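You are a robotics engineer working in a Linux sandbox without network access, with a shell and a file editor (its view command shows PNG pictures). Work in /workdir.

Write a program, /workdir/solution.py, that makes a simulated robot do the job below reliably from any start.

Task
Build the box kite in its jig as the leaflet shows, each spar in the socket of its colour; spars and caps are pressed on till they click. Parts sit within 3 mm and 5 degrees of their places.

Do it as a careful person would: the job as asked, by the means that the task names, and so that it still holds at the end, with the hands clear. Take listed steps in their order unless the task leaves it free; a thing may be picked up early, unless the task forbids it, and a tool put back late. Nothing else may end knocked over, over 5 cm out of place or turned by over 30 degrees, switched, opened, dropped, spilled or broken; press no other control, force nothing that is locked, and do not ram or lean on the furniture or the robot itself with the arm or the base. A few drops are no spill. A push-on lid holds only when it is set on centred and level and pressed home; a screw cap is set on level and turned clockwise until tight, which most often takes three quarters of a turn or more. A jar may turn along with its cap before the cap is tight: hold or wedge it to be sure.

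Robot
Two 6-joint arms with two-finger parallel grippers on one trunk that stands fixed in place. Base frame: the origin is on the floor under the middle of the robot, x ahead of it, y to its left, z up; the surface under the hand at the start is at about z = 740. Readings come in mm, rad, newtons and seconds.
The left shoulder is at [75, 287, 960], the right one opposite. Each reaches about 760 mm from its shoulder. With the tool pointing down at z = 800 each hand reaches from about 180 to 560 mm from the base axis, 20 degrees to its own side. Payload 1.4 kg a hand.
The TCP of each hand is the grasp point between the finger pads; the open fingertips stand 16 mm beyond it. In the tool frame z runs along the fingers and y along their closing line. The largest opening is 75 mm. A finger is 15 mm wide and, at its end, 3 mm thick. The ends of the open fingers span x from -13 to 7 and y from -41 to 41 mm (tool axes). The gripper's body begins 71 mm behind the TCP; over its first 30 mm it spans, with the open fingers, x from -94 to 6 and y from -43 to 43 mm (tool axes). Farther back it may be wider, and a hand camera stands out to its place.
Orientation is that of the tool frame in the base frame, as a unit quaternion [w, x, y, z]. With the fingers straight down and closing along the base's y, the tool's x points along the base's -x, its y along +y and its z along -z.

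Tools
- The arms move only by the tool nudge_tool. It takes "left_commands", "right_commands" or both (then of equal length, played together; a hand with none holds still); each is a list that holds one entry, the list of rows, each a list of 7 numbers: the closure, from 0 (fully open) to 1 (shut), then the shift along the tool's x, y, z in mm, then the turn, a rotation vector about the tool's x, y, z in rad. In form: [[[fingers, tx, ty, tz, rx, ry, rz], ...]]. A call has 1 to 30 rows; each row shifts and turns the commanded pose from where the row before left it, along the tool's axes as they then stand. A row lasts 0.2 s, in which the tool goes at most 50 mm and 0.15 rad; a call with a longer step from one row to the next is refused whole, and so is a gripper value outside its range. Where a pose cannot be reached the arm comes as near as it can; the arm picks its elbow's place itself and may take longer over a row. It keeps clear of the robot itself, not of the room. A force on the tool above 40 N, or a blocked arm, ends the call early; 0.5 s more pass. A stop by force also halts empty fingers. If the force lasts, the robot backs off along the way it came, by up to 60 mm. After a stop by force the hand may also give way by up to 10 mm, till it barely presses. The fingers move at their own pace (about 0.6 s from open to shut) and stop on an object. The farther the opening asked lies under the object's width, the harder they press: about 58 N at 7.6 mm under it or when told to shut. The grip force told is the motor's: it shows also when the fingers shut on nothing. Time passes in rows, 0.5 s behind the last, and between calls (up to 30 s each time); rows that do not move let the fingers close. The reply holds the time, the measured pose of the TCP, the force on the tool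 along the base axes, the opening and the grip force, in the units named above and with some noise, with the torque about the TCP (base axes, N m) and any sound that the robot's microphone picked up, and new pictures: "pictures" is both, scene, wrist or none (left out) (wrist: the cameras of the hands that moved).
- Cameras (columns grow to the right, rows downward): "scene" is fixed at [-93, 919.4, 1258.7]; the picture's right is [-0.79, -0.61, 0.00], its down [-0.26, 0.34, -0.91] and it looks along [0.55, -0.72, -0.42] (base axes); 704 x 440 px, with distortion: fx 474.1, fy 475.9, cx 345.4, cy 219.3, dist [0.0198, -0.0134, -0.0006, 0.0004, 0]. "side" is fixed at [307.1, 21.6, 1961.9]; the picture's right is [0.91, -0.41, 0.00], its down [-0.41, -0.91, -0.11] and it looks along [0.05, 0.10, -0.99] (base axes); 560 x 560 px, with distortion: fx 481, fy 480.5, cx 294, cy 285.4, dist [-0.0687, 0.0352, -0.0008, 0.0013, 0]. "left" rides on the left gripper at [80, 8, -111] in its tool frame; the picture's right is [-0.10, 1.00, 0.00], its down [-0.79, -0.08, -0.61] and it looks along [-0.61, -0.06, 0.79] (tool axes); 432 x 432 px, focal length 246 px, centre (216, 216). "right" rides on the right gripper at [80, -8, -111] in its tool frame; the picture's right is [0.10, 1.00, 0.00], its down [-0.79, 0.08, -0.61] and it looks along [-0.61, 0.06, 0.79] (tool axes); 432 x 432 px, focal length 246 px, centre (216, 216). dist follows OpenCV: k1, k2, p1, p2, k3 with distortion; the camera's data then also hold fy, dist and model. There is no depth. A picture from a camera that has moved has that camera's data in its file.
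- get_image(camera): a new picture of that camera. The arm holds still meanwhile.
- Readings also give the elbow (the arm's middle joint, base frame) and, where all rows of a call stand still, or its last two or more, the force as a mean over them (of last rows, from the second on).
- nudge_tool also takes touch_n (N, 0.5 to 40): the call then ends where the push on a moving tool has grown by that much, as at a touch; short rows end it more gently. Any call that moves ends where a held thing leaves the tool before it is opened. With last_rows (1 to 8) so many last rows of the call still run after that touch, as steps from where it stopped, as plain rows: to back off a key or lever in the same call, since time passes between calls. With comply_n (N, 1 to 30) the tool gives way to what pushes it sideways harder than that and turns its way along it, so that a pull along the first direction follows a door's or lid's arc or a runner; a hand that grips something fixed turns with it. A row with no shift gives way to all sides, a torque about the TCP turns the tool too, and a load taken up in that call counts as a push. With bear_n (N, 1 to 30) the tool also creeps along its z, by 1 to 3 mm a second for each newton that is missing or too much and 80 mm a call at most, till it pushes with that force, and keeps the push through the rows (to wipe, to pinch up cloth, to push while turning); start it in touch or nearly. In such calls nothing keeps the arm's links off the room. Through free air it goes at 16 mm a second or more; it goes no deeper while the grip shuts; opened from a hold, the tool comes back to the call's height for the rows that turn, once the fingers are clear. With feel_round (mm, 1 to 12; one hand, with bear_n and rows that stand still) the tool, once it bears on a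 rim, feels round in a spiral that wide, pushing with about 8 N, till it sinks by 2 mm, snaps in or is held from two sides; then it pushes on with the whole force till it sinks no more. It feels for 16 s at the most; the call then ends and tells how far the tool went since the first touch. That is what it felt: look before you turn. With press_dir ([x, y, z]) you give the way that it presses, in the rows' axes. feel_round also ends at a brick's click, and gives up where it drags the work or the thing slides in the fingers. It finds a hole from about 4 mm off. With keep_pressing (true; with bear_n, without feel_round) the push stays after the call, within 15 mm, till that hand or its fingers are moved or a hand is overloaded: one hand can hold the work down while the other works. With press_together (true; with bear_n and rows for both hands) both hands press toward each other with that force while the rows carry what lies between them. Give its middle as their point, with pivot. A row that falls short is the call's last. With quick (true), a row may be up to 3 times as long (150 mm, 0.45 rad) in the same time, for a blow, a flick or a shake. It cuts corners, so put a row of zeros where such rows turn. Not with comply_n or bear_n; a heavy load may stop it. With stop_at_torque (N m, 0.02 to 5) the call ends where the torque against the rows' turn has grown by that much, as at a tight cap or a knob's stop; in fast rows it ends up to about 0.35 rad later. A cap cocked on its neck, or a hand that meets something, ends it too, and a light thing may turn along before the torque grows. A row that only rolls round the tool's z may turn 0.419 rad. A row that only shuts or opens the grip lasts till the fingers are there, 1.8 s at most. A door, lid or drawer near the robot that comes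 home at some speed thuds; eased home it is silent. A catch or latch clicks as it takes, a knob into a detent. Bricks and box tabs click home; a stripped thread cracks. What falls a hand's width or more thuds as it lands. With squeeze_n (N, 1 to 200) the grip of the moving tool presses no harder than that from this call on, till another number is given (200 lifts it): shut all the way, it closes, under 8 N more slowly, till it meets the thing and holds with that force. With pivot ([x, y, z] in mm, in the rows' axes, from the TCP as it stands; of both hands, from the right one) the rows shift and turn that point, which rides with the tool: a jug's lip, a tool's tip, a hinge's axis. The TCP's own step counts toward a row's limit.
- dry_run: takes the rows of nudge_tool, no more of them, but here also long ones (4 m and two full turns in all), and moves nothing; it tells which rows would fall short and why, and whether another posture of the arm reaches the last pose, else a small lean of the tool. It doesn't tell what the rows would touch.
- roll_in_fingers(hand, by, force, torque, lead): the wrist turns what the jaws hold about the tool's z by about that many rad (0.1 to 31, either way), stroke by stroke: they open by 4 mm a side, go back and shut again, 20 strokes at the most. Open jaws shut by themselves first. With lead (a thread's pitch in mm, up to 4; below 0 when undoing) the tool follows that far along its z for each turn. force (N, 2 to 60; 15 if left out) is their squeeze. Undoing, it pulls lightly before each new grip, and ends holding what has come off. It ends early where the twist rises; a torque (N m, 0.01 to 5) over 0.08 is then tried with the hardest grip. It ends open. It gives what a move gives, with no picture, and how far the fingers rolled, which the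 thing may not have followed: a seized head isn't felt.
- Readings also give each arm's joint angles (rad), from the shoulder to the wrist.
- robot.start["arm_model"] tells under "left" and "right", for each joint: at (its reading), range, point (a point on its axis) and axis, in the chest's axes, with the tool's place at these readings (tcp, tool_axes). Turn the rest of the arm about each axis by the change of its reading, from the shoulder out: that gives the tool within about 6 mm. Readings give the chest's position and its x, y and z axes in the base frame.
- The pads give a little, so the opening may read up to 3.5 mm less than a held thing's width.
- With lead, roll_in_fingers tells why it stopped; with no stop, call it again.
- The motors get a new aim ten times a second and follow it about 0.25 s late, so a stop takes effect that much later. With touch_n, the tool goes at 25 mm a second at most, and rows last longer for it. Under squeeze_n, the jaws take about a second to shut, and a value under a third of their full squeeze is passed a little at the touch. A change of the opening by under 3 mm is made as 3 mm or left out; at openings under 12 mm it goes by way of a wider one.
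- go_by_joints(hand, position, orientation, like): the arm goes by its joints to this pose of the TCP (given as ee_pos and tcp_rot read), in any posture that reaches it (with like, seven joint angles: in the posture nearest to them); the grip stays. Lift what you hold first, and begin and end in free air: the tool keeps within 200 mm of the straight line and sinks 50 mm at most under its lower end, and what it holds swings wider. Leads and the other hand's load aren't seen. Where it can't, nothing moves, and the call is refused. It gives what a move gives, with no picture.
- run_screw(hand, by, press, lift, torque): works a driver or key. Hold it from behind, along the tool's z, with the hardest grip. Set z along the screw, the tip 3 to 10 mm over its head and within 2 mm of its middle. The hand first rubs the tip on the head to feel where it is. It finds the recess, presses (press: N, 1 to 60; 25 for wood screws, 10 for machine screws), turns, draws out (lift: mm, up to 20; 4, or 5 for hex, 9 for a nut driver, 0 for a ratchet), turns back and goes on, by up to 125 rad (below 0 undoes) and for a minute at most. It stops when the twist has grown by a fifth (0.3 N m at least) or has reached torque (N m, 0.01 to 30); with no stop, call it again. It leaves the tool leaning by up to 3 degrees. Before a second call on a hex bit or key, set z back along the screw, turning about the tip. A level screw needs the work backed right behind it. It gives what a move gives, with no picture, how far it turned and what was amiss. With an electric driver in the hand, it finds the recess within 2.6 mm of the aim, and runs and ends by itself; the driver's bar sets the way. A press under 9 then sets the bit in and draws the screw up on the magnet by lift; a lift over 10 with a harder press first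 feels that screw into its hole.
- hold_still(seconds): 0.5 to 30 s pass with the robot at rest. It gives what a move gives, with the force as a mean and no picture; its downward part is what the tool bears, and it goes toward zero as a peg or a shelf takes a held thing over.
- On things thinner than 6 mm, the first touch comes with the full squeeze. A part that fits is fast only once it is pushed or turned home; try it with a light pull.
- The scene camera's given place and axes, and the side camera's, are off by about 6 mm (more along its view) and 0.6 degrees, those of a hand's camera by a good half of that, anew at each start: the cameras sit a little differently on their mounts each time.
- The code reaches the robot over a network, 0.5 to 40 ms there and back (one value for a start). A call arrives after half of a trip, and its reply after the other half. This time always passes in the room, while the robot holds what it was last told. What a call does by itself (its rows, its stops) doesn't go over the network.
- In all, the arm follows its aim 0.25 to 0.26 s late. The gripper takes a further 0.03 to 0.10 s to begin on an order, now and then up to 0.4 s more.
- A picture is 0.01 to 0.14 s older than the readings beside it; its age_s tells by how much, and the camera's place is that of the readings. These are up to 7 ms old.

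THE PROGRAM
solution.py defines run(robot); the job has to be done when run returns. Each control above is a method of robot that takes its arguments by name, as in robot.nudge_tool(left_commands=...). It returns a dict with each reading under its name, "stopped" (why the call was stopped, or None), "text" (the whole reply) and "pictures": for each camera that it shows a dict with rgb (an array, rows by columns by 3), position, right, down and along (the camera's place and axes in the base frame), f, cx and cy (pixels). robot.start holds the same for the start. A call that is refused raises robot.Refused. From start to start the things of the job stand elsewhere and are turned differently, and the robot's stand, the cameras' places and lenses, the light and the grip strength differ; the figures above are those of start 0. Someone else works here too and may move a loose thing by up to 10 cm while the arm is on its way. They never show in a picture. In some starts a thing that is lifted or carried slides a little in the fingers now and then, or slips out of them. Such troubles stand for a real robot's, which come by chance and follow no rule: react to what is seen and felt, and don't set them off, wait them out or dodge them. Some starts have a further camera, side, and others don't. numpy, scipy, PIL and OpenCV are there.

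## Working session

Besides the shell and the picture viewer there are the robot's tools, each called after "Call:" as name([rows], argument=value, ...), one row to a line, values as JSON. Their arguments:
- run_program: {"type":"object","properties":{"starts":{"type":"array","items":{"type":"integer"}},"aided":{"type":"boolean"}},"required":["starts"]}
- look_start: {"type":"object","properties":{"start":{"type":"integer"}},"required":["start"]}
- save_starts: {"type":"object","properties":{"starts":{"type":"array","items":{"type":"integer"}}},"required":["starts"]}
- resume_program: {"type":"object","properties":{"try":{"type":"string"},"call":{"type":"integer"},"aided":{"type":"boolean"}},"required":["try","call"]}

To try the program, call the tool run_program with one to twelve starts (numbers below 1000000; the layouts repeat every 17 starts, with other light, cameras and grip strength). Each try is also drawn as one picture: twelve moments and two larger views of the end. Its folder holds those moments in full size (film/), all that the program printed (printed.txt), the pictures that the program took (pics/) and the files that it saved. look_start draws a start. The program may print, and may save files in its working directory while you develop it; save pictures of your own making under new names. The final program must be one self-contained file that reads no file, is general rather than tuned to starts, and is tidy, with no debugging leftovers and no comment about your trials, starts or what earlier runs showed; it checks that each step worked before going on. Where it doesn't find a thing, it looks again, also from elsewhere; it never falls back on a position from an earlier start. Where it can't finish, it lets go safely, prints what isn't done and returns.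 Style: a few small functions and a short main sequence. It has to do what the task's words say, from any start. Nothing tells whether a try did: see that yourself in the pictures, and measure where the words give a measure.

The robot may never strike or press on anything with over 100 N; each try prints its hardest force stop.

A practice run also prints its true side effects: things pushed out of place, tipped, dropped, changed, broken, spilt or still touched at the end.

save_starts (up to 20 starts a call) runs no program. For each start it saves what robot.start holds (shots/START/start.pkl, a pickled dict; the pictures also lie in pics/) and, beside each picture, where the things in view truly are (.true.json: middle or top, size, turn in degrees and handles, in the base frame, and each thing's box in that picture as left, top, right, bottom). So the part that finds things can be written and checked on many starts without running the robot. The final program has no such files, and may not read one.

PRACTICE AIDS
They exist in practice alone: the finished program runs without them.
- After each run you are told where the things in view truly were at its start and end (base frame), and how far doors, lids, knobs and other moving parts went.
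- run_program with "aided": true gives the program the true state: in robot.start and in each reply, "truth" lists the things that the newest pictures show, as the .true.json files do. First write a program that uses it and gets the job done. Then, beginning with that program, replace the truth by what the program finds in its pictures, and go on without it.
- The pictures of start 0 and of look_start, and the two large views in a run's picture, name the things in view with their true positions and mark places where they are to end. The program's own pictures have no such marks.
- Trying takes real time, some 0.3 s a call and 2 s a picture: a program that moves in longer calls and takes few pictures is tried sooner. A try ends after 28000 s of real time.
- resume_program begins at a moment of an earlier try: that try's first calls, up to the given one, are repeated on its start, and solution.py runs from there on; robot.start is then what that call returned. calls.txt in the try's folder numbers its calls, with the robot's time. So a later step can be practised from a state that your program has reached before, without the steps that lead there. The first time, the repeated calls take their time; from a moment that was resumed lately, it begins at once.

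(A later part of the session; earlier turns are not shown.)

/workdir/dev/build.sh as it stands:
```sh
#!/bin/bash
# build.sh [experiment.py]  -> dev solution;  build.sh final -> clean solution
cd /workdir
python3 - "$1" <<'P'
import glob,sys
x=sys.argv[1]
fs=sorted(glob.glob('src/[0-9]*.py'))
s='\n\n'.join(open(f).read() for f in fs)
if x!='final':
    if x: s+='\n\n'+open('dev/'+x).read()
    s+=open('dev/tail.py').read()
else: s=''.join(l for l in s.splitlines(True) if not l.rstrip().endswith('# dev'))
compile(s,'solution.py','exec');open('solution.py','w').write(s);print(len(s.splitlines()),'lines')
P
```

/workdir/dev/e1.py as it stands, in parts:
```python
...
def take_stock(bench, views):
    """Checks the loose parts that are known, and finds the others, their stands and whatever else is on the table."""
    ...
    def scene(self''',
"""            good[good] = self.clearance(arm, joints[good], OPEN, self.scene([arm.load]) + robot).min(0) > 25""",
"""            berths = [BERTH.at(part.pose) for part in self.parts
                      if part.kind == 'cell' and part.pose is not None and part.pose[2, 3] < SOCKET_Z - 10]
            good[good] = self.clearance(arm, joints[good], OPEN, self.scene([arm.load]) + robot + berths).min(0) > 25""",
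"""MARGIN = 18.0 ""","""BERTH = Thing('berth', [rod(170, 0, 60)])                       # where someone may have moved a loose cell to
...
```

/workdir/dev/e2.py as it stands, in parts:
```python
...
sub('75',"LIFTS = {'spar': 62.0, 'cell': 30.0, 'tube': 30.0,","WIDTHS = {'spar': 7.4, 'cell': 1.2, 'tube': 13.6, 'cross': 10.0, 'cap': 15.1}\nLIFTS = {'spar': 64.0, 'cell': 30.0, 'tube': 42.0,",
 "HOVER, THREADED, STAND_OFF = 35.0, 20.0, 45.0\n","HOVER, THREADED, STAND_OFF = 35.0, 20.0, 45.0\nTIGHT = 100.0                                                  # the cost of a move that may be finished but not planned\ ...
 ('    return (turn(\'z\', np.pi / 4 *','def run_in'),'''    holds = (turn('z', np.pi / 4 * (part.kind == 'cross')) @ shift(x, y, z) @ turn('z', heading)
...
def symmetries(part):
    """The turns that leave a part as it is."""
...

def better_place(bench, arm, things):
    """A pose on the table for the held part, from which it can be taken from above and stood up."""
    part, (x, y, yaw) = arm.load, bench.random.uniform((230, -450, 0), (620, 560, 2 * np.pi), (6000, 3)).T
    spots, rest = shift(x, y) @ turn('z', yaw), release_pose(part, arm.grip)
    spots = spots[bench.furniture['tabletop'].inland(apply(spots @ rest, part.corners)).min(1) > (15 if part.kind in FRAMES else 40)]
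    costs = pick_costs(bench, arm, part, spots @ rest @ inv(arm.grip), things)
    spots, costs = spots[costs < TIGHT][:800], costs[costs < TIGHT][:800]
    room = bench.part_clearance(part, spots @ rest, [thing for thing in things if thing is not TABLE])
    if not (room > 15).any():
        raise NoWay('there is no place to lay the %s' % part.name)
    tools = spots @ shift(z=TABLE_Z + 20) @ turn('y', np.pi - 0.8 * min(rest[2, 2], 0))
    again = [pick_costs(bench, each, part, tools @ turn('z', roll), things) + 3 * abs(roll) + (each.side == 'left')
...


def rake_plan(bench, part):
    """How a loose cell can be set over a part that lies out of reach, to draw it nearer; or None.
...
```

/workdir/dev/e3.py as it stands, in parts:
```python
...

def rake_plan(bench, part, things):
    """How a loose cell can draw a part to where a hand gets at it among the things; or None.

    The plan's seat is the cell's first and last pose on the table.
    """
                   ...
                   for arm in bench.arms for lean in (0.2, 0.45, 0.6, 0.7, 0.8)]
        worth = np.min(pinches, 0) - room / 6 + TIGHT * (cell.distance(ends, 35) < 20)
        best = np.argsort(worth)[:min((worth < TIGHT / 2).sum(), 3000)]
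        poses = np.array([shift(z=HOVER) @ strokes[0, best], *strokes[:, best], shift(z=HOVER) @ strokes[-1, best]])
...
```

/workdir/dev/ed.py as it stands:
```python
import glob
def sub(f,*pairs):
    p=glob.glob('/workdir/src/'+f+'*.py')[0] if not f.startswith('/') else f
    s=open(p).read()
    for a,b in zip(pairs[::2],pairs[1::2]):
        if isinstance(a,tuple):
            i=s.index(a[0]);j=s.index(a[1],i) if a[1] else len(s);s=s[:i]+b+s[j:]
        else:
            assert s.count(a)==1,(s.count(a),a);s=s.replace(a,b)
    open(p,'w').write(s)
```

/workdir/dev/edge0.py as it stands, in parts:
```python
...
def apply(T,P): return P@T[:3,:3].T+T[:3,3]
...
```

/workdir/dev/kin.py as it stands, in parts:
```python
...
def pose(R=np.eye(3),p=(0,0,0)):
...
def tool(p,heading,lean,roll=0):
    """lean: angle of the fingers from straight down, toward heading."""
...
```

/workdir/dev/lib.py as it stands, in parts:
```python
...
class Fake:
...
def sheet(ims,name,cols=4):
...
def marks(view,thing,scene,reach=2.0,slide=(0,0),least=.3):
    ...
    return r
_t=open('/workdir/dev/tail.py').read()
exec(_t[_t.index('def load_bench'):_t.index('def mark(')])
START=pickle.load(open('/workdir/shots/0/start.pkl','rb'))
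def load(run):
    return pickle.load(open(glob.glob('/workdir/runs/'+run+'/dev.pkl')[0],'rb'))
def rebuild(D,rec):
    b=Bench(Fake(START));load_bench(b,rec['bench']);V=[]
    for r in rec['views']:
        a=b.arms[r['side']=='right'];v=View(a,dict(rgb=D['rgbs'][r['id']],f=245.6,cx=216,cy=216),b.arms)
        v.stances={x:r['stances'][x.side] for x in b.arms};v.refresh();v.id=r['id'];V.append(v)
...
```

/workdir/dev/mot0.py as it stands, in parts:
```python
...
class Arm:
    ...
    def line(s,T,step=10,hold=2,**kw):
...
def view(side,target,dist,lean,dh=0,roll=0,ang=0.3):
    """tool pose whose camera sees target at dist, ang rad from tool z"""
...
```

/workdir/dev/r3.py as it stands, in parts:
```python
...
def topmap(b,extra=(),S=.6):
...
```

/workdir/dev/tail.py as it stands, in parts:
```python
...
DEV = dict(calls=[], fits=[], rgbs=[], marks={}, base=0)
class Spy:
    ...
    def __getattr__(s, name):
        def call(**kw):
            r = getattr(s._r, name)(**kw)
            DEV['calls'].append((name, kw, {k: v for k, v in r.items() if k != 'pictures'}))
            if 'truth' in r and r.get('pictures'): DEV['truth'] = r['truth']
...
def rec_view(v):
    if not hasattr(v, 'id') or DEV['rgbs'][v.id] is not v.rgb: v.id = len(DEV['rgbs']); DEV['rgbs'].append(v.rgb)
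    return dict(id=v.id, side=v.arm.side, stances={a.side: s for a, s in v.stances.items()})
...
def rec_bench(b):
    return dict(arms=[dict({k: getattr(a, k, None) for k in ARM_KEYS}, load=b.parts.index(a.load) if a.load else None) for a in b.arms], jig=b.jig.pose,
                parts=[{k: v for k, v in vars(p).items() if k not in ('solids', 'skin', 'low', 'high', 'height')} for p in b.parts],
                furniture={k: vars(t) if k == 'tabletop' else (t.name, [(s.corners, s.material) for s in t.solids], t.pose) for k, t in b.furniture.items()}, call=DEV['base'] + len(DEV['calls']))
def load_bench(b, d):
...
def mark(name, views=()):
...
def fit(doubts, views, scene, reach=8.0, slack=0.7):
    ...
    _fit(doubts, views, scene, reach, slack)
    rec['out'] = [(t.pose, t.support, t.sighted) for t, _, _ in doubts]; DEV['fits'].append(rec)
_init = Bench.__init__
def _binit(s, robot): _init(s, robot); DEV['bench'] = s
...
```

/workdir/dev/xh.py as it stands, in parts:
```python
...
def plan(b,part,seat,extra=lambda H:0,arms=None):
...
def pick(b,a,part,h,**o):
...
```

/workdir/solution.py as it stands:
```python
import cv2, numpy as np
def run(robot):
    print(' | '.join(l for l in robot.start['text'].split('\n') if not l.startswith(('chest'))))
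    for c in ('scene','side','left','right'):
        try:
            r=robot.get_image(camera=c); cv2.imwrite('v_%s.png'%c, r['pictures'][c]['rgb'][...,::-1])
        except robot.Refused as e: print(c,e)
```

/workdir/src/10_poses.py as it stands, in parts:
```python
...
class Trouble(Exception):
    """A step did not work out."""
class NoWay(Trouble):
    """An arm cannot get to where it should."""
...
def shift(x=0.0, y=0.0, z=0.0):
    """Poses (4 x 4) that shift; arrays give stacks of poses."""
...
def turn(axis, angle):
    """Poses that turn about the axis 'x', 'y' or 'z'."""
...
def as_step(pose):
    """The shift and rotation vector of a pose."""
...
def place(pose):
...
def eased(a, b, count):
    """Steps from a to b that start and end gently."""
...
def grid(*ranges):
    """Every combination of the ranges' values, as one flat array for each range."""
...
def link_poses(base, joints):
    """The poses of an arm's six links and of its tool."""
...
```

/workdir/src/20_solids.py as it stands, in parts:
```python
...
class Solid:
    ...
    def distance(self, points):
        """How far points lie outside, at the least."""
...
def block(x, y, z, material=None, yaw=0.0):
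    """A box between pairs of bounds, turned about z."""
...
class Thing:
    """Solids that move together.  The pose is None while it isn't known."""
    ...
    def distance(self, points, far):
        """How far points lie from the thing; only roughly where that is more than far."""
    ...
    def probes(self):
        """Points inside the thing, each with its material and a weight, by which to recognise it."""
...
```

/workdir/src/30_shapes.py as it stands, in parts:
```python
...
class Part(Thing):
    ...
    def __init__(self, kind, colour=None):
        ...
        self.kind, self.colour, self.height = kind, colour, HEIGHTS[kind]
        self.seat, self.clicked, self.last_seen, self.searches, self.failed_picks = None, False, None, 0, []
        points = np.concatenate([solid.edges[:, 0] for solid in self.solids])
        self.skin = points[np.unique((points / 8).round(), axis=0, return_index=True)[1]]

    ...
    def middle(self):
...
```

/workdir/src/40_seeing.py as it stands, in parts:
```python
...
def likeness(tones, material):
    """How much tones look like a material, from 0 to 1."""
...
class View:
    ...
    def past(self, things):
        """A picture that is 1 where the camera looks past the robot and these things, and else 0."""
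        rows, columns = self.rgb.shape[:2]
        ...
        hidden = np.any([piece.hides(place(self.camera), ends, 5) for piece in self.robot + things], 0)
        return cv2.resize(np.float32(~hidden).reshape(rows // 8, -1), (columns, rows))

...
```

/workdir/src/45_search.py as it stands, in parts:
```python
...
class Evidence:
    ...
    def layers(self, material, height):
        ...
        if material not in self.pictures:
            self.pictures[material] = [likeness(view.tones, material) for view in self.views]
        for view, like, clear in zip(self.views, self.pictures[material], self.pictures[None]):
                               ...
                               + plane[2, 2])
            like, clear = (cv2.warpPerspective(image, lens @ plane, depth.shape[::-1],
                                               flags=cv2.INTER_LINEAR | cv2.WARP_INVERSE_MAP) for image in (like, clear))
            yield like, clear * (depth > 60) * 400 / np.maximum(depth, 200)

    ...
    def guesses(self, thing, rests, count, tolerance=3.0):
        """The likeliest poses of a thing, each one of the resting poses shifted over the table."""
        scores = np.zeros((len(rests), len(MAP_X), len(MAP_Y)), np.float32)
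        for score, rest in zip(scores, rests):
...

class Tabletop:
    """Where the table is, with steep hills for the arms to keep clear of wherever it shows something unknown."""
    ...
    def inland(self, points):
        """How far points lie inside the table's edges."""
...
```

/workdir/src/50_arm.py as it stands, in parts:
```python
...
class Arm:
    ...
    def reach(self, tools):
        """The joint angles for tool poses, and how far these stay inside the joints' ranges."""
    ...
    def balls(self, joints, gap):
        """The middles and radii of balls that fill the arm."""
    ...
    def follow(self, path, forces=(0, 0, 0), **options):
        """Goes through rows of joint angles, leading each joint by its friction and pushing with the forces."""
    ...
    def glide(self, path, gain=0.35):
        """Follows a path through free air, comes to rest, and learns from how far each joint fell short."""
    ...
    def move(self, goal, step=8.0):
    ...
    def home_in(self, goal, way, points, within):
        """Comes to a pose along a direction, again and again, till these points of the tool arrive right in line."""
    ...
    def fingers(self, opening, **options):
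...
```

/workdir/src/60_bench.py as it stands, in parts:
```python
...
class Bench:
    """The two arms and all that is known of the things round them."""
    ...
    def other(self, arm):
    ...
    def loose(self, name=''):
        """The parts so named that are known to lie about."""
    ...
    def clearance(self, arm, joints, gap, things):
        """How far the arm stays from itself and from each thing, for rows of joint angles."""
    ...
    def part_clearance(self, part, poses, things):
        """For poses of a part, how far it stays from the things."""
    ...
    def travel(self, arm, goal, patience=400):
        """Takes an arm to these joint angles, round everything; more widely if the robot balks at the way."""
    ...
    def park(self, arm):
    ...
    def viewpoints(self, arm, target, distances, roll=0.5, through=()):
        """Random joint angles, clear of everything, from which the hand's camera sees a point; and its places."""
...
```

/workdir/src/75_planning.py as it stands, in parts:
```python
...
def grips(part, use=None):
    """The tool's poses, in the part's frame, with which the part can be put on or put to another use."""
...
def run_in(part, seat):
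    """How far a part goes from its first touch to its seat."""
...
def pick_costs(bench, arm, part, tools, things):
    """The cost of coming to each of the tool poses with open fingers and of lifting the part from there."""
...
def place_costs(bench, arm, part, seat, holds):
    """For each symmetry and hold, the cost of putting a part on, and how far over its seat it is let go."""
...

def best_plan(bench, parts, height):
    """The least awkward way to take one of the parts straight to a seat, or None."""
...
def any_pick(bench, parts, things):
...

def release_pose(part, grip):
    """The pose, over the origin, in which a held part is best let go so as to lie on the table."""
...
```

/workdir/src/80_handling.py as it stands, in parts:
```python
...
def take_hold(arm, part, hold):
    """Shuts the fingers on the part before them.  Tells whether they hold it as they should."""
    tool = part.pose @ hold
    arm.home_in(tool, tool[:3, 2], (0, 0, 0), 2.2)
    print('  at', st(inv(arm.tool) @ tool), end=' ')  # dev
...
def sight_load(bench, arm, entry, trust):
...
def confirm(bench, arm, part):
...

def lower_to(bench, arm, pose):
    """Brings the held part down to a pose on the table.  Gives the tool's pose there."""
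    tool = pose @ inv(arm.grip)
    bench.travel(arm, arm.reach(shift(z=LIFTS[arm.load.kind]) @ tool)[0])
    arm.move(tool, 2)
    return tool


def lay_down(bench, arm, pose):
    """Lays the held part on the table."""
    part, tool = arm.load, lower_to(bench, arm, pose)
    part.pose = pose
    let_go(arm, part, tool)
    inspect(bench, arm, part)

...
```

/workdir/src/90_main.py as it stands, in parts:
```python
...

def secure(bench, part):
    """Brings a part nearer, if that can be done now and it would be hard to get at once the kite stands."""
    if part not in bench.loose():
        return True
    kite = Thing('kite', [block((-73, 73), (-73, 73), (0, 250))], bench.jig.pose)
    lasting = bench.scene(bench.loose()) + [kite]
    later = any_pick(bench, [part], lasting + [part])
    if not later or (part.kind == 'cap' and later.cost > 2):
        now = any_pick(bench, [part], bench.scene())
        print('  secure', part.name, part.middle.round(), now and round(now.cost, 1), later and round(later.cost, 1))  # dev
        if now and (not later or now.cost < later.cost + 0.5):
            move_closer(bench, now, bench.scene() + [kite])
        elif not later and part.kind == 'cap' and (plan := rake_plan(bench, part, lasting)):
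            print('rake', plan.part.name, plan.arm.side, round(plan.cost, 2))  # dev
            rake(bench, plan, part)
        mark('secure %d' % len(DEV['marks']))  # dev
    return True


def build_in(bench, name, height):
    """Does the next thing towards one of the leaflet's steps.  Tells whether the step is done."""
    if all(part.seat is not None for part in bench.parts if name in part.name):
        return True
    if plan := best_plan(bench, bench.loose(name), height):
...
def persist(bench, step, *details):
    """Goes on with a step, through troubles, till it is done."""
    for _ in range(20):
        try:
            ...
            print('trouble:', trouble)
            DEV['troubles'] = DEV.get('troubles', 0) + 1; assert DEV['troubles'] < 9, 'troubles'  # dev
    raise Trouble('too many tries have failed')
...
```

```bash
cd /workdir/dev; cat > e6.py <<'E'
from ed import sub
sub('10', '''class NoWay(Trouble):
    """An arm cannot get to where it should."""
''', '''class NoWay(Trouble):
    """An arm cannot get to where it should."""


class Stopped(Trouble):
    """An arm met with a force or was blocked."""
''')
sub('50', "raise Trouble('the %s arm does not reach that far' % self.side)", "raise NoWay('the %s arm does not reach that far' % self.side)",
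 ("    def home_in(", "    def fingers("), '''    def home_in(self, goal, way, points, within, at_most):
        """Comes to a pose along a direction, again and again, till these points of the tool arrive right in line.

        Tells how far they are out of line at the end.  It gives up where that is more than `at_most`.
        """
        for _ in range(6):
            self.move(shift(*np.multiply(way, -12)) @ goal, 3)
            self.glide(self.line(goal, 1.5), gain=0.5)
            off = norm(np.cross(apply(self.tool, points) - apply(goal, points), way), axis=1).max()
            print('%.1f' % off, end=' ')  # dev
            if not within < off < at_most:
                break
        return off

''', "trouble = Trouble if self.reply['stopped'] else NoWay", "trouble = Stopped if self.reply['stopped'] else NoWay")
sub('60', '''

def travel_length(a, b):''', '''BATCH = 400                                                    # poses that are checked at a time


def batches(rows):
    return np.array_split(rows, len(rows) // BATCH + 1)


def travel_length(a, b):''',
 '''        middles, radii = arm.balls(joints, gap)
''', '''        if len(joints) > BATCH:
            return np.hstack([self.clearance(arm, batch, gap, things) for batch in batches(joints)])
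        middles, radii = arm.balls(joints, gap)
''', '''        points = apply(poses, part.skin)
''', '''        if len(poses) > BATCH:
            return np.hstack([self.part_clearance(part, batch, things) for batch in batches(poses)])
        points = apply(poses, part.skin)
''')
sub('80', "    if overall < 0.53 * strictness or part.support < 0.4 * strictness**3:", "    if overall < 0.53 * strictness or (part.support < 0.4 * strictness**3 and part.sighted > 15):",
 "arm.home_in(tool, tool[:3, 2], (0, 0, 0), 2.2)", "arm.home_in(tool, tool[:3, 2], (0, 0, 0), 2.2, 7.5)",
 ("def let_go(", "def pick("), '''def let_go(arm, part, tool):
    """Opens the fingers gently and draws the hand back from this pose, or else up."""
    arm.load = None
    for wider in (4, 4, OPEN, OPEN):
        if arm.gap < OPENINGS[part.kind] - 3:
            with contextlib.suppress(Stopped):
                arm.fingers(min(arm.gap + wider, OPENINGS[part.kind]))
    try:
        arm.move(tool @ shift(z=-STAND_OFF), 5)
    except NoWay:
        arm.move(shift(z=STAND_OFF) @ tool, 5)


''',
 ("def push(", "def confirm("), '''def push(arm, force):
    """Pushes down, ever harder, till something clicks or the force is reached.  Tells how far it stayed over its aim."""
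    aim, off = place(link_poses(arm.base, arm.aim)[-1]), np.full(3, np.inf)
    with contextlib.suppress(Stopped):
        for now in [*range(3, force, 3), force]:
            arm.follow([arm.aim] * 4, np.outer(np.linspace(max(now - 3, 0), now, 5)[1:], (0, 0, -1)))
            off = place(arm.tool) - aim
            if arm.clicked or norm(off[:2]) > 12:
                break
        print('  push', now, arm.clicked, off.round(1), arm.reply[arm.side + '_wrist_force'], arm.gap)  # dev
        arm.follow([arm.aim] * (now // 2 + 2), np.outer(eased(now, 0, now // 2 + 2), (0, 0, -1)))
    return off[2]


def enter(arm, tool, depth):
    """Lines the held part up at the tool pose in which it first touches, and lowers it.  Tells whether it went in."""
    ends = [(x, y, 0) for x, y in CORNERS.values()] if arm.load.kind in FRAMES else (0, 0, 0)
    if arm.home_in(shift(z=3) @ tool, (0, 0, -1), apply(arm.grip, ends), 1.1, 15) > 3.5:
        return False
    arm.follow(arm.line(shift(z=-depth) @ tool, 1.5))
    print('  in', (place(arm.tool) - place(tool)).round(1))  # dev
    return arm.tool[2, 3] - tool[2, 3] < -depth / 2 or push(arm, 4) < depth / 2 - 2


def send_home(arm, first, last, depth):
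    """Takes the held part down between these tool poses and presses it if it clicks.  Tells whether to let go."""
    clicking, entered = arm.load.kind in CLICKING, False
    with contextlib.suppress(Trouble):
        entered = enter(arm, first, depth)
        if entered:
            arm.follow(arm.line(last, 5))
            print('  down', (place(arm.tool) - place(last)).round(1))  # dev
        for _ in range(3):
            if entered and clicking and not arm.clicked:
                push(arm, HARDEST_PRESS)
    return arm.gap < EMPTY or (arm.clicked if clicking else entered)


def put_on(bench, arm, seat):
    """Takes the held part to its seat and lets go of it there."""
    part, way, arm.clicked = arm.load, run_in(arm.load, seat), False
    for attempt in range(6):
        costs, slides = place_costs(bench, arm, part, seat, inv(arm.grip)[None])
        if np.isinf(costs.min()):
            break
        entry = shift(z=way) @ seat @ symmetries(part)[costs.argmin()]
        planned = bench.jig.pose @ entry @ inv(arm.grip)
        bench.travel(arm, arm.reach(shift(z=HOVER) @ planned)[0])
        arm.move(shift(z=20) @ planned, 4)
        jig = sight_load(bench, arm, entry, 0.1 / (1 + attempt))
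        if jig is not None:
            first = jig @ entry @ inv(arm.grip)
            last = shift(z=slides.ravel()[costs.argmin()] - way) @ first
            if norm(as_step(inv(planned) @ first)[3:]) < 0.15 and send_home(arm, first, last, min(way, THREADED)):
                part.clicked, part.seat, part.pose = arm.clicked, seat, bench.jig.pose @ seat
                return let_go(arm, part, last)
        arm.move(shift(z=HOVER + planned[2, 3] - arm.tool[2, 3]) @ arm.tool, 4)
    raise Trouble('the %s does not go on' % part.name)


''',
 '''[part], [place(views[0].camera)])
''', '''[part], [place(views[0].camera)])
    bench.park(other)
''',
 '''    """Looks whether a part sits in its seat."""
    for eye in (arm, bench.other(arm), arm):
''', '''    """Looks whether a part sits in its seat, unless it was heard to click there."""
    if part.clicked:
        return
    for eye in (arm, bench.other(arm), arm):
''')
E
python3 e6.py; cat > m1.py <<'E'
from lib import *
import resource,tracemalloc
def bench_of(run,name):
    b=Bench(Fake(START));M=pickle.load(open('/workdir/runs/%s/marks.pkl'%run,'rb'))
    load_bench(b,M[[k for k in M if k.startswith(name)][0]]['bench']);return b
def st(T): return (as_step(T)*[1,1,1,57.3,57.3,57.3]).round(1)
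def meas(name,f):
    tracemalloc.start();t=time.time();r=f();print(name,'%.1fs'%(time.time()-t),'peak %d MB'%(tracemalloc.get_traced_memory()[1]/1e6));tracemalloc.stop();return r
def kite(b): return Thing('kite', [block((-73, 73), (-73, 73), (0, 250))], b.jig.pose)
if __name__=='__main__':
    b=bench_of('033_start21','secure 7');cap=max(b.loose('cap'),key=lambda c:c.middle[0])
    print('rss',resource.getrusage(0).ru_maxrss//1000)
    for p in b.loose(): meas('any '+p.name,lambda:any_pick(b,[p],b.scene()))
    meas('rake',lambda:rake_plan(b,cap,b.scene(b.loose())+[kite(b)]))
    meas('best',lambda:best_plan(b,b.loose('cap'),227.5));meas('best',lambda:best_plan(b,b.loose('tube'),75))
    meas('view',lambda:b.viewpoints(b.arms[1],place(b.jig.pose),(200,400)))
    D=load('029_start23');b,V=meas('views',lambda:rebuild(D,D['marks']['cal2']))
    for p in b.parts: p.pose=None
    meas('stock',lambda:take_stock(b,V[:20]))
E
python3 m1.py | cut -c1-100
```

```text
rss 109
any red cell 0.1s peak 6 MB
any yellow cell 0.1s peak 4 MB
any cross 0.1s peak 7 MB
any tube 0.1s peak 15 MB
any tube 0.1s peak 15 MB
any tube 0.1s peak 15 MB
any tube 0.1s peak 15 MB
any cap 0.4s peak 54 MB
any cap 0.0s peak 17 MB
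any cap 0.4s peak 46 MB
any cap 0.4s peak 44 MB
  rake red cell 1101 190
  rake yellow cell 1096 164
rake 1.2s peak 122 MB
best 0.4s peak 16 MB
best 3.3s peak 7 MB
view 0.1s peak 19 MB
views 2.4s peak 172 MB
  find red cell 1 [(0.73, [450, 326, 778])]
  find yellow cell 1 [(0.76, [631, 390, 777])]
  find red spar 1 [(0.83, [643, -125, 876])]
  find blue spar 1 [(0.77, [633, -167, 876])]
  find green spar 1 [(0.79, [653, -83, 876])]
  find yellow spar 1 [(0.85, [621, -209, 877])]
  find cross 1 [(0.81, [436, 508, 748])]
  find tube 4 [(0.91, [466, -52, 779]), (0.91, [467, -183, 780]), (0.88, [466, -95, 780]), (0.88, [4
  find cap 4 [(0.9, [521, -232, 750]), (0.9, [331, 26, 750]), (0.89, [532, -141, 749]), (0.85, [681,
stock 11.6s peak 166 MB
```

```bash
cd /workdir/dev; cat > m2.py <<'E'
from m1 import *
from r3 import topmap
b=bench_of('033_start18','end');arm=b.arms[1];part=arm.load;things=b.scene([part])
(x, y, yaw) = b.random.uniform((230, -450, 0), (620, 560, 2 * np.pi), (6000, 3)).T
spots, rest = shift(x, y) @ turn('z', yaw), release_pose(part, arm.grip)
print(st(rest@inv(arm.grip)),(rest@inv(arm.grip))[:3,:3])
spots = spots[b.furniture['tabletop'].inland(apply(spots @ rest, part.corners)).min(1) > 40];print(len(spots))
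T=spots@rest@inv(arm.grip)
print('reach',(arm.reach(T)[1]>.03).sum(),(arm.reach(shift(z=64)@T)[1]>.03).sum())
room = b.part_clearance(part, spots @ rest, [thing for thing in things if thing is not TABLE]);print('room',(room>15).sum(),(room>3).sum())
costs = pick_costs(b, arm, part, T, things);print((costs<TIGHT).sum(),((costs<TIGHT)&(room>3)).sum(),(np.isfinite(costs)).sum(),(np.isfinite(costs)&(room>15)).sum())
k=(arm.reach(T)[1]>.03)
g=b.clearance(arm,arm.reach(T[k])[0],30,things);print(list(zip(['self']+[t.name for t in things],(g<-.5).sum(1))),g[1].min(),g[1].max())
cv2.imwrite('/workdir/pics/a.png',topmap(b,[part.at(s@rest) for s in spots[costs<TIGHT]],S=.8)[...,::-1])
E
python3 m2.py
```

```text
[  25.    -0.   757.4    0.2 -159.7   -0.1] [[-0.94 -0.   -0.35]
 [-0.    1.    0.  ]
 [ 0.35  0.   -0.94]]
2607
reach 399 357
room 15 91
12 1 22 0
[('self', np.int64(0)), ('table', np.int64(0)), ('shelf', np.int64(0)), ('jig', np.int64(15)), ('blue spar', np.int64(14)), ('green spar', np.int64(8)), ('yellow spar', np.int64(0)), ('red cell', np.int64(0)), ('yellow cell', np.int64(0)), ('cross', np.int64(0)), ('tube', np.int64(43)), ('tube', np.int64(68)), ('tube', np.int64(72)), ('tube', np.int64(72)), ('cap', np.int64(0)), ('cap', np.int64(0)), ('cap', np.int64(7)), ('cap', np.int64(0)), ('rack', np.int64(0)), ('board', np.int64(122)), ('tabletop', np.int64(212))] 2.4999999999995453 2.5000000000001137
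```

View /workdir/pics/a.png

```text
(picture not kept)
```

```bash
cd /workdir/dev; grep -c 'def send_home' ../src/80_handling.py; grep -c taken_from ../src/*.py | grep -v ':0'; cat > e7.py <<'E'
from ed import sub
sub('30', "        self.seat, self.clicked, self.last_seen, self.searches, self.failed_picks = None, False, None, 0, []\n",
 "        self.seat, self.clicked, self.taken_from, self.failed_picks = None, False, None, []\n        self.last_seen, self.searches = None, 0\n")
sub('40', '"""A picture that is 1 where the camera', '"""A picture that is 255 where the camera',
 "cv2.resize(np.float32(~hidden).reshape(rows // 8, -1), (columns, rows))", "cv2.resize(np.uint8(255 * ~hidden).reshape(rows // 8, -1), (columns, rows))")
sub('45', "[likeness(view.tones, material) for view in self.views]", "[np.uint8(255.9 * likeness(view.tones, material)) for view in self.views]",
 ("            like, clear = (cv2.warpPerspective", "            yield like"), '''            like, clear = (cv2.warpPerspective(np.float32(image) / 255, lens @ plane, depth.shape[::-1],
                                               flags=cv2.INTER_LINEAR | cv2.WARP_INVERSE_MAP) for image in (like, clear))
''',
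 ("        scores = np.zeros((len(rests)", "class Tabletop"), '''        best, which = np.zeros((2, len(MAP_X), len(MAP_Y)), np.float32)
        for k, rest in enumerate(rests):
            score = np.zeros_like(best)
            for point, material, weight in thing.probes():
                x, y, z = apply(rest, point)[0]
                score += weight * cv2.warpAffine(self.map(material, z, tolerance),
                                                 np.array([[1, 0, -y / MAP_STEP], [0, 1, -x / MAP_STEP]]),
                                                 score.shape[::-1], flags=cv2.INTER_NEAREST)
            score = cv2.GaussianBlur(score, (0, 0), 1)
            best, which = np.maximum(best, score), np.where(score > best, k, which)
        peaks = np.argwhere((best == ndimage.maximum_filter(best, 9)) & (best > 0.03))
        peaks = sorted(peaks, key=lambda peak: -best[tuple(peak)])[:count]
        return [shift(MAP_X[i], MAP_Y[j]) @ rests[int(which[i, j])] for i, j in peaks]


''')
sub('75', ("def better_place(", "    costs = pick_costs(bench, arm, part, spots @ rest"), '''def better_place(bench, arm, things):
    """A pose on the table from which the held part can be taken from above and stood up; else where it came from."""
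    part, (x, y, yaw) = arm.load, bench.random.uniform((230, -450, 0), (620, 560, 2 * np.pi), (20000, 3)).T
    spots, rest = shift(x, y) @ turn('z', yaw), release_pose(part, arm.grip)
    inland = bench.furniture['tabletop'].inland(apply(spots @ rest, list(itertools.product(*zip(part.low, part.high)))))
    spots = spots[inland.min(1) > (15 if part.kind in FRAMES else 40)]
''', "        raise NoWay('there is no place to lay the %s' % part.name)\n", "        return part.taken_from\n",
 '''def rake_plan(bench, part, things):
    """How a loose cell can draw a part to where a hand gets at it among the things; or None.
''', '''def rake_plan(bench, part, things, at_most):
    """How a loose cell can draw a part to where picking it up among the things costs at most so much; or None.
''', ("        worth = np.min(pinches, 0)", "        best = np.argsort"), '''        worth = np.min(pinches, 0) + TIGHT * (np.min(pinches, 0) > at_most)
        worth += np.interp(cell.distance(ends, 60), (15, 16, 60), (TIGHT, 3, 0)) - room / 6
''')
sub('80', '''    tool = part.pose @ hold
    if not (take_hold''', '''    tool, part.taken_from = part.pose @ hold, part.pose
    if not (take_hold''', ("def lower_to(", "def lay_down("), '''def lower_to(bench, arm, pose):
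    """Brings the held part down to a resting pose.  Gives the tool's pose there."""
    tool, lift = pose @ inv(arm.grip), LIFTS[arm.load.kind]
    bench.travel(arm, arm.reach(shift(z=lift) @ tool)[0])
    arm.home_in(shift(z=lift - 12) @ tool, (0, 0, -1), place(arm.grip), 1.5, 15)
    arm.move(tool, 2)
    print('  lowered', (place(arm.tool) - place(tool)).round(1))  # dev
    if arm.tool[2, 3] > tool[2, 3] + 14:
        arm.move(shift(z=lift) @ tool, 4)
        raise Trouble('the %s does not come down' % arm.load.name)
    return tool


''')
sub('90', ("def secure(", "def build_in("), '''def secure(bench, part):
    """Brings a part nearer, if it would be hard to get at once the kite stands.  Tells whether that is all for now."""
    if part not in bench.loose():
        return True
    kite = Thing('kite', [block((-73, 73), (-73, 73), (0, 250))], bench.jig.pose)
    lasting = bench.scene(bench.loose()) + [kite]
    later = cost_of(any_pick(bench, [part], lasting + [part]))
    if later < (EASY if part.kind == 'cap' else TIGHT):
        return True
    now = any_pick(bench, [part], bench.scene())
    print('  secure', part.name, part.middle.round(), round(cost_of(now), 1), round(later, 1))  # dev
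    if part.kind == 'cap' and min(later, cost_of(now)) > HARD and (plan := rake_plan(bench, part, lasting, later - 1.5)):
        print('rake', plan.part.name, plan.arm.side, round(plan.cost, 2))  # dev
        rake(bench, plan, part)
        mark('secure %d' % len(DEV['marks']))  # dev
        return False
    if now and now.cost < later + 0.5:
        move_closer(bench, now, bench.scene() + [kite])
        mark('secure %d' % len(DEV['marks']))  # dev
    return True


''', "    for _ in range(20):", "    for _ in range(25):", "assert DEV['troubles'] < 9", "assert DEV['troubles'] < 14")
sub('75', '''def best_plan(''', '''def cost_of(plan):
    return plan.cost if plan else TIGHT


def best_plan(''', '''TIGHT = 100.0 ''', '''EASY, HARD = 2.0, 4.5                                          # costs of picking up a cap
TIGHT = 100.0 ''')
E
python3 e7.py; cat > m2.py <<'E'
from m1 import *
from r3 import topmap
b=bench_of('033_start21','secure 7');cap=max(b.loose('cap'),key=lambda c:c.middle[0]);ims=[]
for it in range(3):
    L=b.scene(b.loose())+[kite(b)];later=cost_of(any_pick(b,[cap],L+[cap]));now=cost_of(any_pick(b,[cap],b.scene()));print(cap.middle,later,now)
    if min(now,later)<HARD: break
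    p=meas('rake',lambda:rake_plan(b,cap,L,later-1.5))
    if not p: break
    ims.append(topmap(b,[p.part.at(s) for s in p.seat],S=.6))
    loc=apply(inv(p.seat[1]),cap.middle)[0];loc[:2]=loc[:2].clip(-55,55);cap.pose=shift(*(apply(p.seat[1],loc)[0]-cap.middle))@cap.pose
sheet(ims,'a',2)
D=load('029_start23');b,V=rebuild(D,D['marks']['cal2'])
for p in b.parts: p.pose=None
meas('stock',lambda:take_stock(b,V[:20]))
E
python3 m2.py | cut -c1-120
```

```text
1
[762.07 -47.37 749.81] 100.0 100.0
  rake red cell 1101 190
  rake yellow cell 1096 164
rake 1.4s peak 122 MB
[ 717.21 -246.31  749.81] 5.331531076186376 5.331531076186376
  rake red cell 3000 400
  rake yellow cell 3000 400
rake 3.7s peak 225 MB
[ 718.71 -280.15  749.81] 4.968879915781526 4.968879915781526
  rake red cell 3000 400
  rake yellow cell 3000 400
rake 3.7s peak 225 MB
  find red cell 1 [(0.73, [450, 326, 778])]
  find yellow cell 1 [(0.76, [631, 390, 777])]
  find red spar 1 [(0.83, [643, -125, 876])]
  find blue spar 1 [(0.77, [633, -167, 876])]
  find green spar 1 [(0.79, [653, -83, 876])]
  find yellow spar 1 [(0.85, [621, -209, 877])]
  find cross 1 [(0.81, [436, 508, 748])]
  find tube 4 [(0.91, [466, -52, 779]), (0.91, [467, -183, 780]), (0.88, [466, -95, 780]), (0.88, [466, -139, 780])]
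  find cap 4 [(0.9, [521, -232, 750]), (0.9, [331, 26, 750]), (0.89, [532, -141, 749]), (0.85, [681, 172, 749])]
stock 12.2s peak 78 MB
```

View /workdir/pics/a.png

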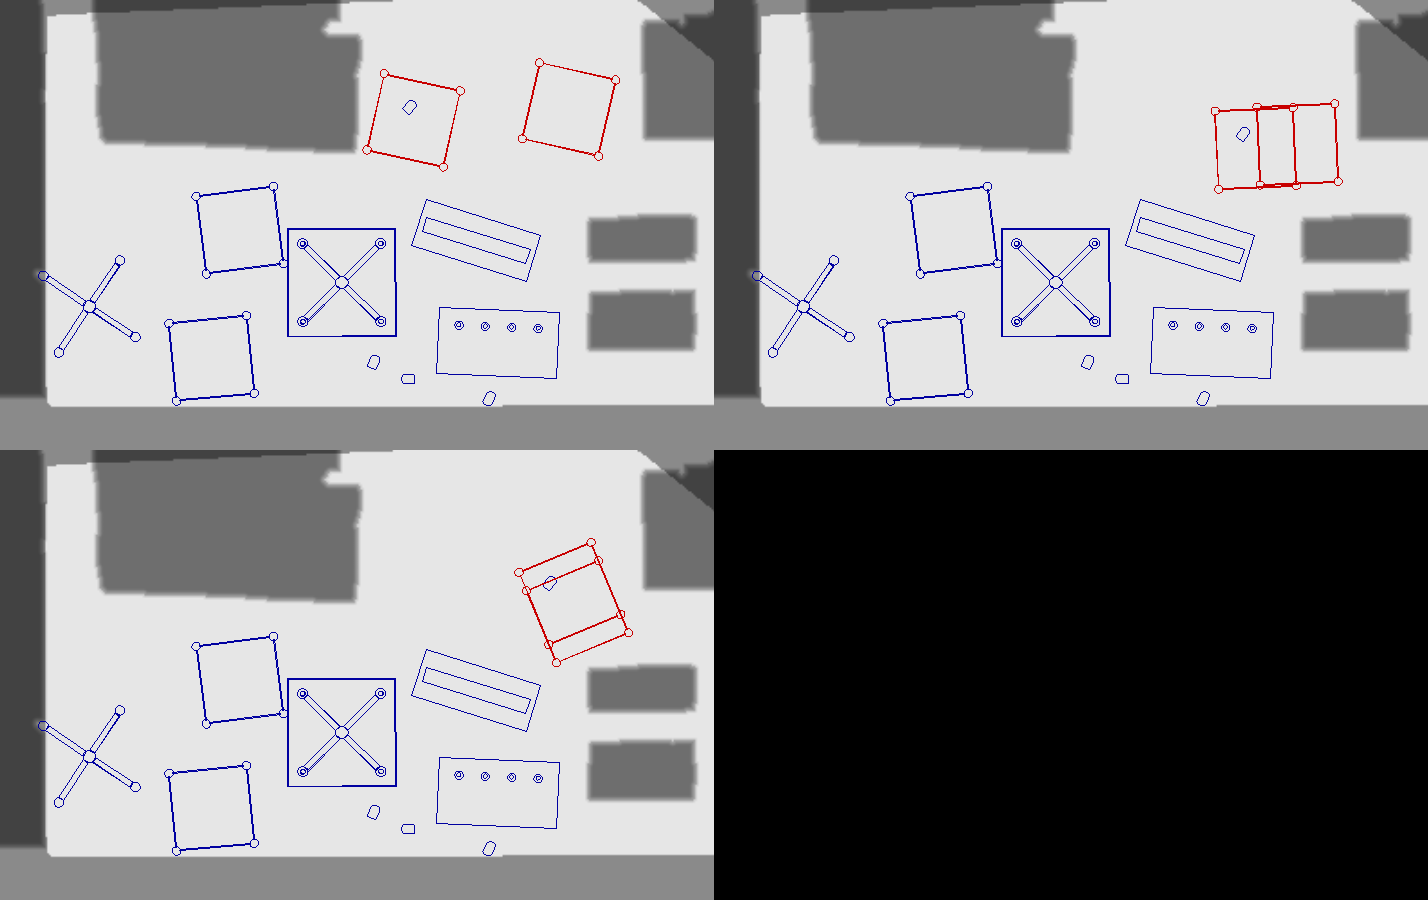

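```bash
cd /workdir/dev; cat > m3.py <<'E'
from m1 import *
b=bench_of('033_start21','secure 7');cap=max(b.loose('cap'),key=lambda c:c.middle[0]);L=b.scene(b.loose())+[kite(b)]
for x,y in ((690,-290),(704,-288),(717,-246),(725,-290),(660,-205)):
    r=[]
    for yaw in np.radians(range(0,180,15)):
        cap.pose=shift(x,y,748)@turn('z',yaw)@turn('y',np.pi/2)@shift(z=-10.5)
        p=any_pick(b,[cap],L+[cap]);T=p and cap.pose@p.hold
        r.append('%4.1f/%2d'%(p.cost,np.degrees(np.arccos(-T[2,2]))) if p else '   -   ')
    print(x,y,' '.join(r))
E
python3 m3.py; cat ../runs/033_*/log.txt | awk '/^(relocate )?cap /{k="cap"} /^(red|blue|green|yellow|tube|cross|rake)/{k="other"} / at \[/{s=$0; sub(/.* at \[ */,"",s); split(s,a," +"); print k, a[3]}' | python3 -c "
import sys,numpy as np,collections
d=collections.defaultdict(list)
for l in sys.stdin: k,v=l.split();d[k].append(float(v))
for k,v in d.items(): print(k,len(v),np.percentile(v,[0,10,25,50,75,90,100]))"
```

```text
690 -290  2.5/40  3.4/40  3.4/43  6.6/48  4.9/43    -     3.3/40  4.2/40  6.1/43  4.8/48  5.4/35  3.3/43
704 -288  3.7/40  4.6/40  3.6/43  7.3/48  5.1/43  5.5/40  4.5/40  5.4/40  6.1/43  4.9/43    -     3.6/43
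717 -246  3.5/52  2.2/50  4.7/52  5.2/43  5.2/48  5.0/48    -     3.0/50    -     5.9/43  4.0/48    -   
725 -290  2.5/50  5.0/52  5.7/43  5.2/48  5.9/48    -     3.3/50  8.4/43  5.9/48  4.5/48  5.5/50  3.7/52
660 -205  4.1/30  2.5/43  2.8/40  1.3/40  2.5/43  3.6/35  4.0/48  4.7/30  3.6/40  2.1/40    -     3.7/43
other 121 [-1.7 -0.6 -0.3  0.2  0.7  1.5  4. ]
cap 71 [-1.2 -0.3  0.5  1.2  2.1  3.3  7.6]
```

```bash
cd /workdir/dev; cat > e8.py <<'E'
from ed import sub
sub('75', ("def any_pick(", "        costs = pick_costs(bench, arm, part, part.pose @ holds, things)"), '''def pinches(part):
    """The tool's poses, in the part's frame, with which the part can be picked up at all."""
    if part.kind in FRAMES:
        return np.concatenate(symmetries(part)[:, None] @ grips(part))
    if part.kind == 'cap':
        heading, lean, roll = np.radians(grid(range(0, 360, 5), range(-40, 61, 4), (-24, -12, 0, 12, 24)))
        return (inv(part.pose) @ shift(*part.middle) @ turn('z', heading) @ turn('y', np.pi - lean) @ turn('z', roll)
                @ shift(z=-10))
    spin, lean = np.radians(grid(range(0, 360, 10), range(0, 360, 10)))
    return shift(z=part.height / 2) @ turn('z', spin) @ turn('y', lean) @ shift(z=-10)


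def any_pick(bench, parts, things):
    """The least awkward way to pick up one of the parts, if only to lay it elsewhere, or None."""
    plans = []
    for arm, part in itertools.product(bench.arms, parts):
        holds = pinches(part)
''', ("        pinches = [pick_costs", "        worth += np.interp"), '''        beyond = [shift(*ends.T) @ turn('z', np.arctan2(*(ends - place(arm.base)).T[1::-1])) @ shift(10) for arm in bench.arms]
        worth = np.min([pick_costs(bench, arm, part, spots @ turn('y', np.pi - lean) @ shift(z=-10), things)
                        for arm, spots in zip(bench.arms, beyond) for lean in (0.2, 0.45, 0.6, 0.7, 0.8)], 0)
        worth[worth > at_most] = np.inf
''')
sub('90', "Brings a part nearer, if it would be hard to get at once the kite stands.  Tells whether that is all for now.", "Brings a part nearer, if that can be done now and it would be hard to get at once the kite stands.",
 "later - 1.5", "later - 2.5", '''        return False
    if now and now.cost''', '''    elif now and now.cost''', "for part in sorted(bench.loose(), key", "for part in 2 * sorted(bench.loose(), key")
sub('80', ("    tool = part.pose @ hold\n    arm.home_in(tool", "    if norm(place(arm.tool) - place(tool)) > 6.5"), '''    for attempt in range(2):
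        tool = part.pose @ hold
        arm.home_in(tool, tool[:3, 2], (0, 0, 0), 2.2, 7.5)
        print('  at', st(inv(arm.tool) @ tool), end=' ')  # dev
        early = arm.tool[2, 3] - tool[2, 3]
        if attempt or early < 3 or part.middle[2] > SOCKET_Z:
            break
        part.pose = shift(z=min(early, 5)) @ part.pose         # the fingertips have felt how high the table is
''')
E
python3 e8.py; python3 m3.py; python3 m2.py | head -12
```

```text
690 -290  2.3/40  2.3/40  3.2/40  4.2/40  4.5/52  3.8/40  3.1/40  3.0/40  3.6/40  4.3/40  4.1/40  3.0/40
704 -288  2.6/44  2.6/44  3.4/44  4.5/44  4.8/44  4.1/44  3.4/44  3.3/44  3.9/44  4.6/44  4.4/44  3.3/44
717 -246  2.7/48  1.8/48  2.0/48  3.1/48  3.9/48  3.9/48  3.3/48  2.6/48  2.6/48  3.4/48  3.9/48  3.6/48
725 -290  2.4/48  2.7/48  3.7/48  4.5/48  4.6/48  3.8/48  3.2/48  3.2/48  4.0/48  4.5/48  4.1/48  3.0/48
660 -205  3.4/44  2.3/44  1.5/44  1.3/40  1.9/40  3.0/40  3.5/40  3.0/44  2.3/44  2.1/40  2.4/40  3.2/40
[762.07 -47.37 749.81] 100.0 100.0
  rake red cell 1101 190
  rake yellow cell 1096 164
rake 1.3s peak 122 MB
[ 717.21 -246.31  749.81] 3.5443557615647148 3.544355761564715
  find red cell 1 [(0.73, [450, 326, 778])]
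  find yellow cell 1 [(0.76, [631, 390, 777])]
  find red spar 1 [(0.83, [643, -125, 876])]
  find blue spar 1 [(0.77, [633, -167, 876])]
  find green spar 1 [(0.79, [653, -83, 876])]
  find yellow spar 1 [(0.85, [621, -209, 877])]
  find cross 1 [(0.81, [436, 508, 748])]
```

```bash
cd /workdir/dev; cat > e9.py <<'E'
from ed import sub
sub('/workdir/dev/tail.py', "    if not hasattr(v, 'id') or DEV['rgbs'][v.id] is not v.rgb: v.id = len(DEV['rgbs']); DEV['rgbs'].append(v.rgb)",
 "    if getattr(v, 'saved', None) is not v.rgb: v.saved = v.rgb; v.id = len(DEV['rgbs']); DEV['rgbs'].append(cv2.imencode('.jpg', v.rgb[..., ::-1], [cv2.IMWRITE_JPEG_QUALITY, 95, cv2.IMWRITE_JPEG_SAMPLING_FACTOR, cv2.IMWRITE_JPEG_SAMPLING_FACTOR_444])[1])",
 "('solids', 'skin', 'low', 'high', 'height')", "('solids', 'skin', 'low', 'high', 'height', 'corners', 'doubt')",
 "rec['out'] = [(t.pose, t.support, t.sighted) for t, _, _ in doubts]; DEV['fits'].append(rec)", "rec['out'] = [(t.pose, t.support, t.sighted) for t, _, _ in doubts]\n    if not any(f.name == 'find' for f in traceback.extract_stack()): DEV['fits'].append(rec)",
 "if k != 'pictures'}))", "if k not in ('pictures', 'text')}))")
sub('/workdir/dev/lib.py', "rgb=D['rgbs'][r['id']]", "rgb=pic(D,r['id'])", "def rebuild(", "def pic(D,i):\n    x=D['rgbs'][i];return x if x.ndim==3 else cv2.imdecode(x,1)[...,::-1].copy()\ndef rebuild(")
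E
python3 e9.py; cat > m4.py <<'E'
from m1 import *
new=any_pick;s=open('/workdir/src_033/75_planning.py').read();exec(s[s.index('def any_pick'):s.index('def release_pose')]);old=any_pick
for run in sorted(glob.glob('/workdir/runs/033*/marks.pkl'))+['/workdir/runs/029_start20/marks.pkl']:
    run=run.split('/')[3];b=bench_of(run,'cal2');L=b.scene(b.loose())+[kite(b)];out=[]
    for cap in b.loose('cap'):
        out.append('%s %.1f/%.1f %.1f/%.1f'%(cap.middle[:2].round().astype(int),*[min(cost_of(f(b,[cap],T)),99) for T in (b.scene(),L+[cap]) for f in (old,new)]))
    print(run[-2:],' | '.join(out))
E
python3 m4.py; df -h /workdir | tail -1; du -sh /workdir
```

```text
18 [347 138] 0.5/0.5 0.8/0.8 | [ 341 -179] 0.6/0.5 0.6/0.5 | [ 538 -266] 1.7/1.2 0.8/0.7 | [397 212] 0.9/0.7 1.4/1.4
19 [ 244 -110] 0.8/0.7 1.9/1.1 | [226  27] 1.3/1.3 1.3/1.3 | [271 209] 2.2/1.9 1.7/1.5 | [ 470 -111] 0.7/0.6 0.9/0.7
21 [ 277 -179] 1.3/0.9 0.8/0.7 | [762 -47] 99.0/99.0 99.0/99.0 | [ 659 -205] 5.4/3.1 3.3/2.8 | [337  13] 0.8/0.6 1.5/1.0
23 [ 525 -231] 1.3/1.3 1.0/1.0 | [683 174] 2.4/2.0 7.7/4.8 | [333  26] 0.5/0.4 0.5/0.4 | [ 535 -140] 0.9/0.8 0.8/0.6
24 [ 346 -249] 0.5/0.4 0.5/0.4 | [726 -17] 99.0/99.0 99.0/99.0 | [387  77] 0.6/0.5 1.1/1.7 | [336  39] 0.5/0.4 0.5/0.4
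26 [ 590 -366] 2.6/1.9 1.3/0.8 | [ 576 -112] 1.0/0.8 2.1/1.3 | [ 315 -341] 1.0/0.7 0.7/0.6 | [ 404 -264] 1.2/0.9 0.9/0.7
27 [ 725 -279] 3.7/3.5 3.7/3.5 | [ 406 -168] 1.0/1.0 0.9/0.9 | [380   2] 0.6/0.5 0.7/0.6 | [ 349 -190] 0.5/0.5 0.5/0.5
30 [ 719 -130] 99.0/99.0 4.4/3.6 | [324 -40] 0.6/0.4 0.7/0.4 | [ 289 -274] 1.4/1.3 1.4/1.3 | [602 -57] 5.6/2.9 2.0/1.4
31 [687 174] 5.4/4.9 3.5/2.7 | [ 455 -252] 0.8/0.6 0.7/0.6 | [ 340 -138] 0.6/0.5 0.6/0.5 | [573 -37] 1.2/1.0 1.4/1.1
32 [ 300 -195] 0.6/0.5 0.6/0.5 | [355  -6] 1.7/1.5 2.4/2.1 | [327  88] 0.5/0.5 1.0/0.8 | [283 -39] 0.6/0.5 0.6/0.5
33 [310 173] 1.3/1.2 1.3/1.1 | [307 -37] 1.1/1.0 1.4/1.0 | [241  23] 0.7/0.6 2.0/0.9 | [297 -86] 0.5/0.5 0.8/0.8
20 [ 300 -291] 1.1/1.1 1.1/1.1 | [ 327 -251] 1.0/0.8 0.9/0.7 | [ 217 -194] 1.9/1.7 1.3/1.3 | [302 130] 1.5/1.3 1.9/1.7
/dev/vda        252G  2.5G   79G   3% /
993M	/workdir
```

```bash
cd /workdir; dev/build.sh ""; (while true; do echo $(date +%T) $(free -m | awk '/Mem/{print $3}') $(ps -eo rss --sort=-rss | sed -n 2p); sleep 5; done > /tmp/mem.log 2>&1 &) ; sleep 1; cat /tmp/mem.log
```

```text
1775 lines
20:31:41 344 15040
```

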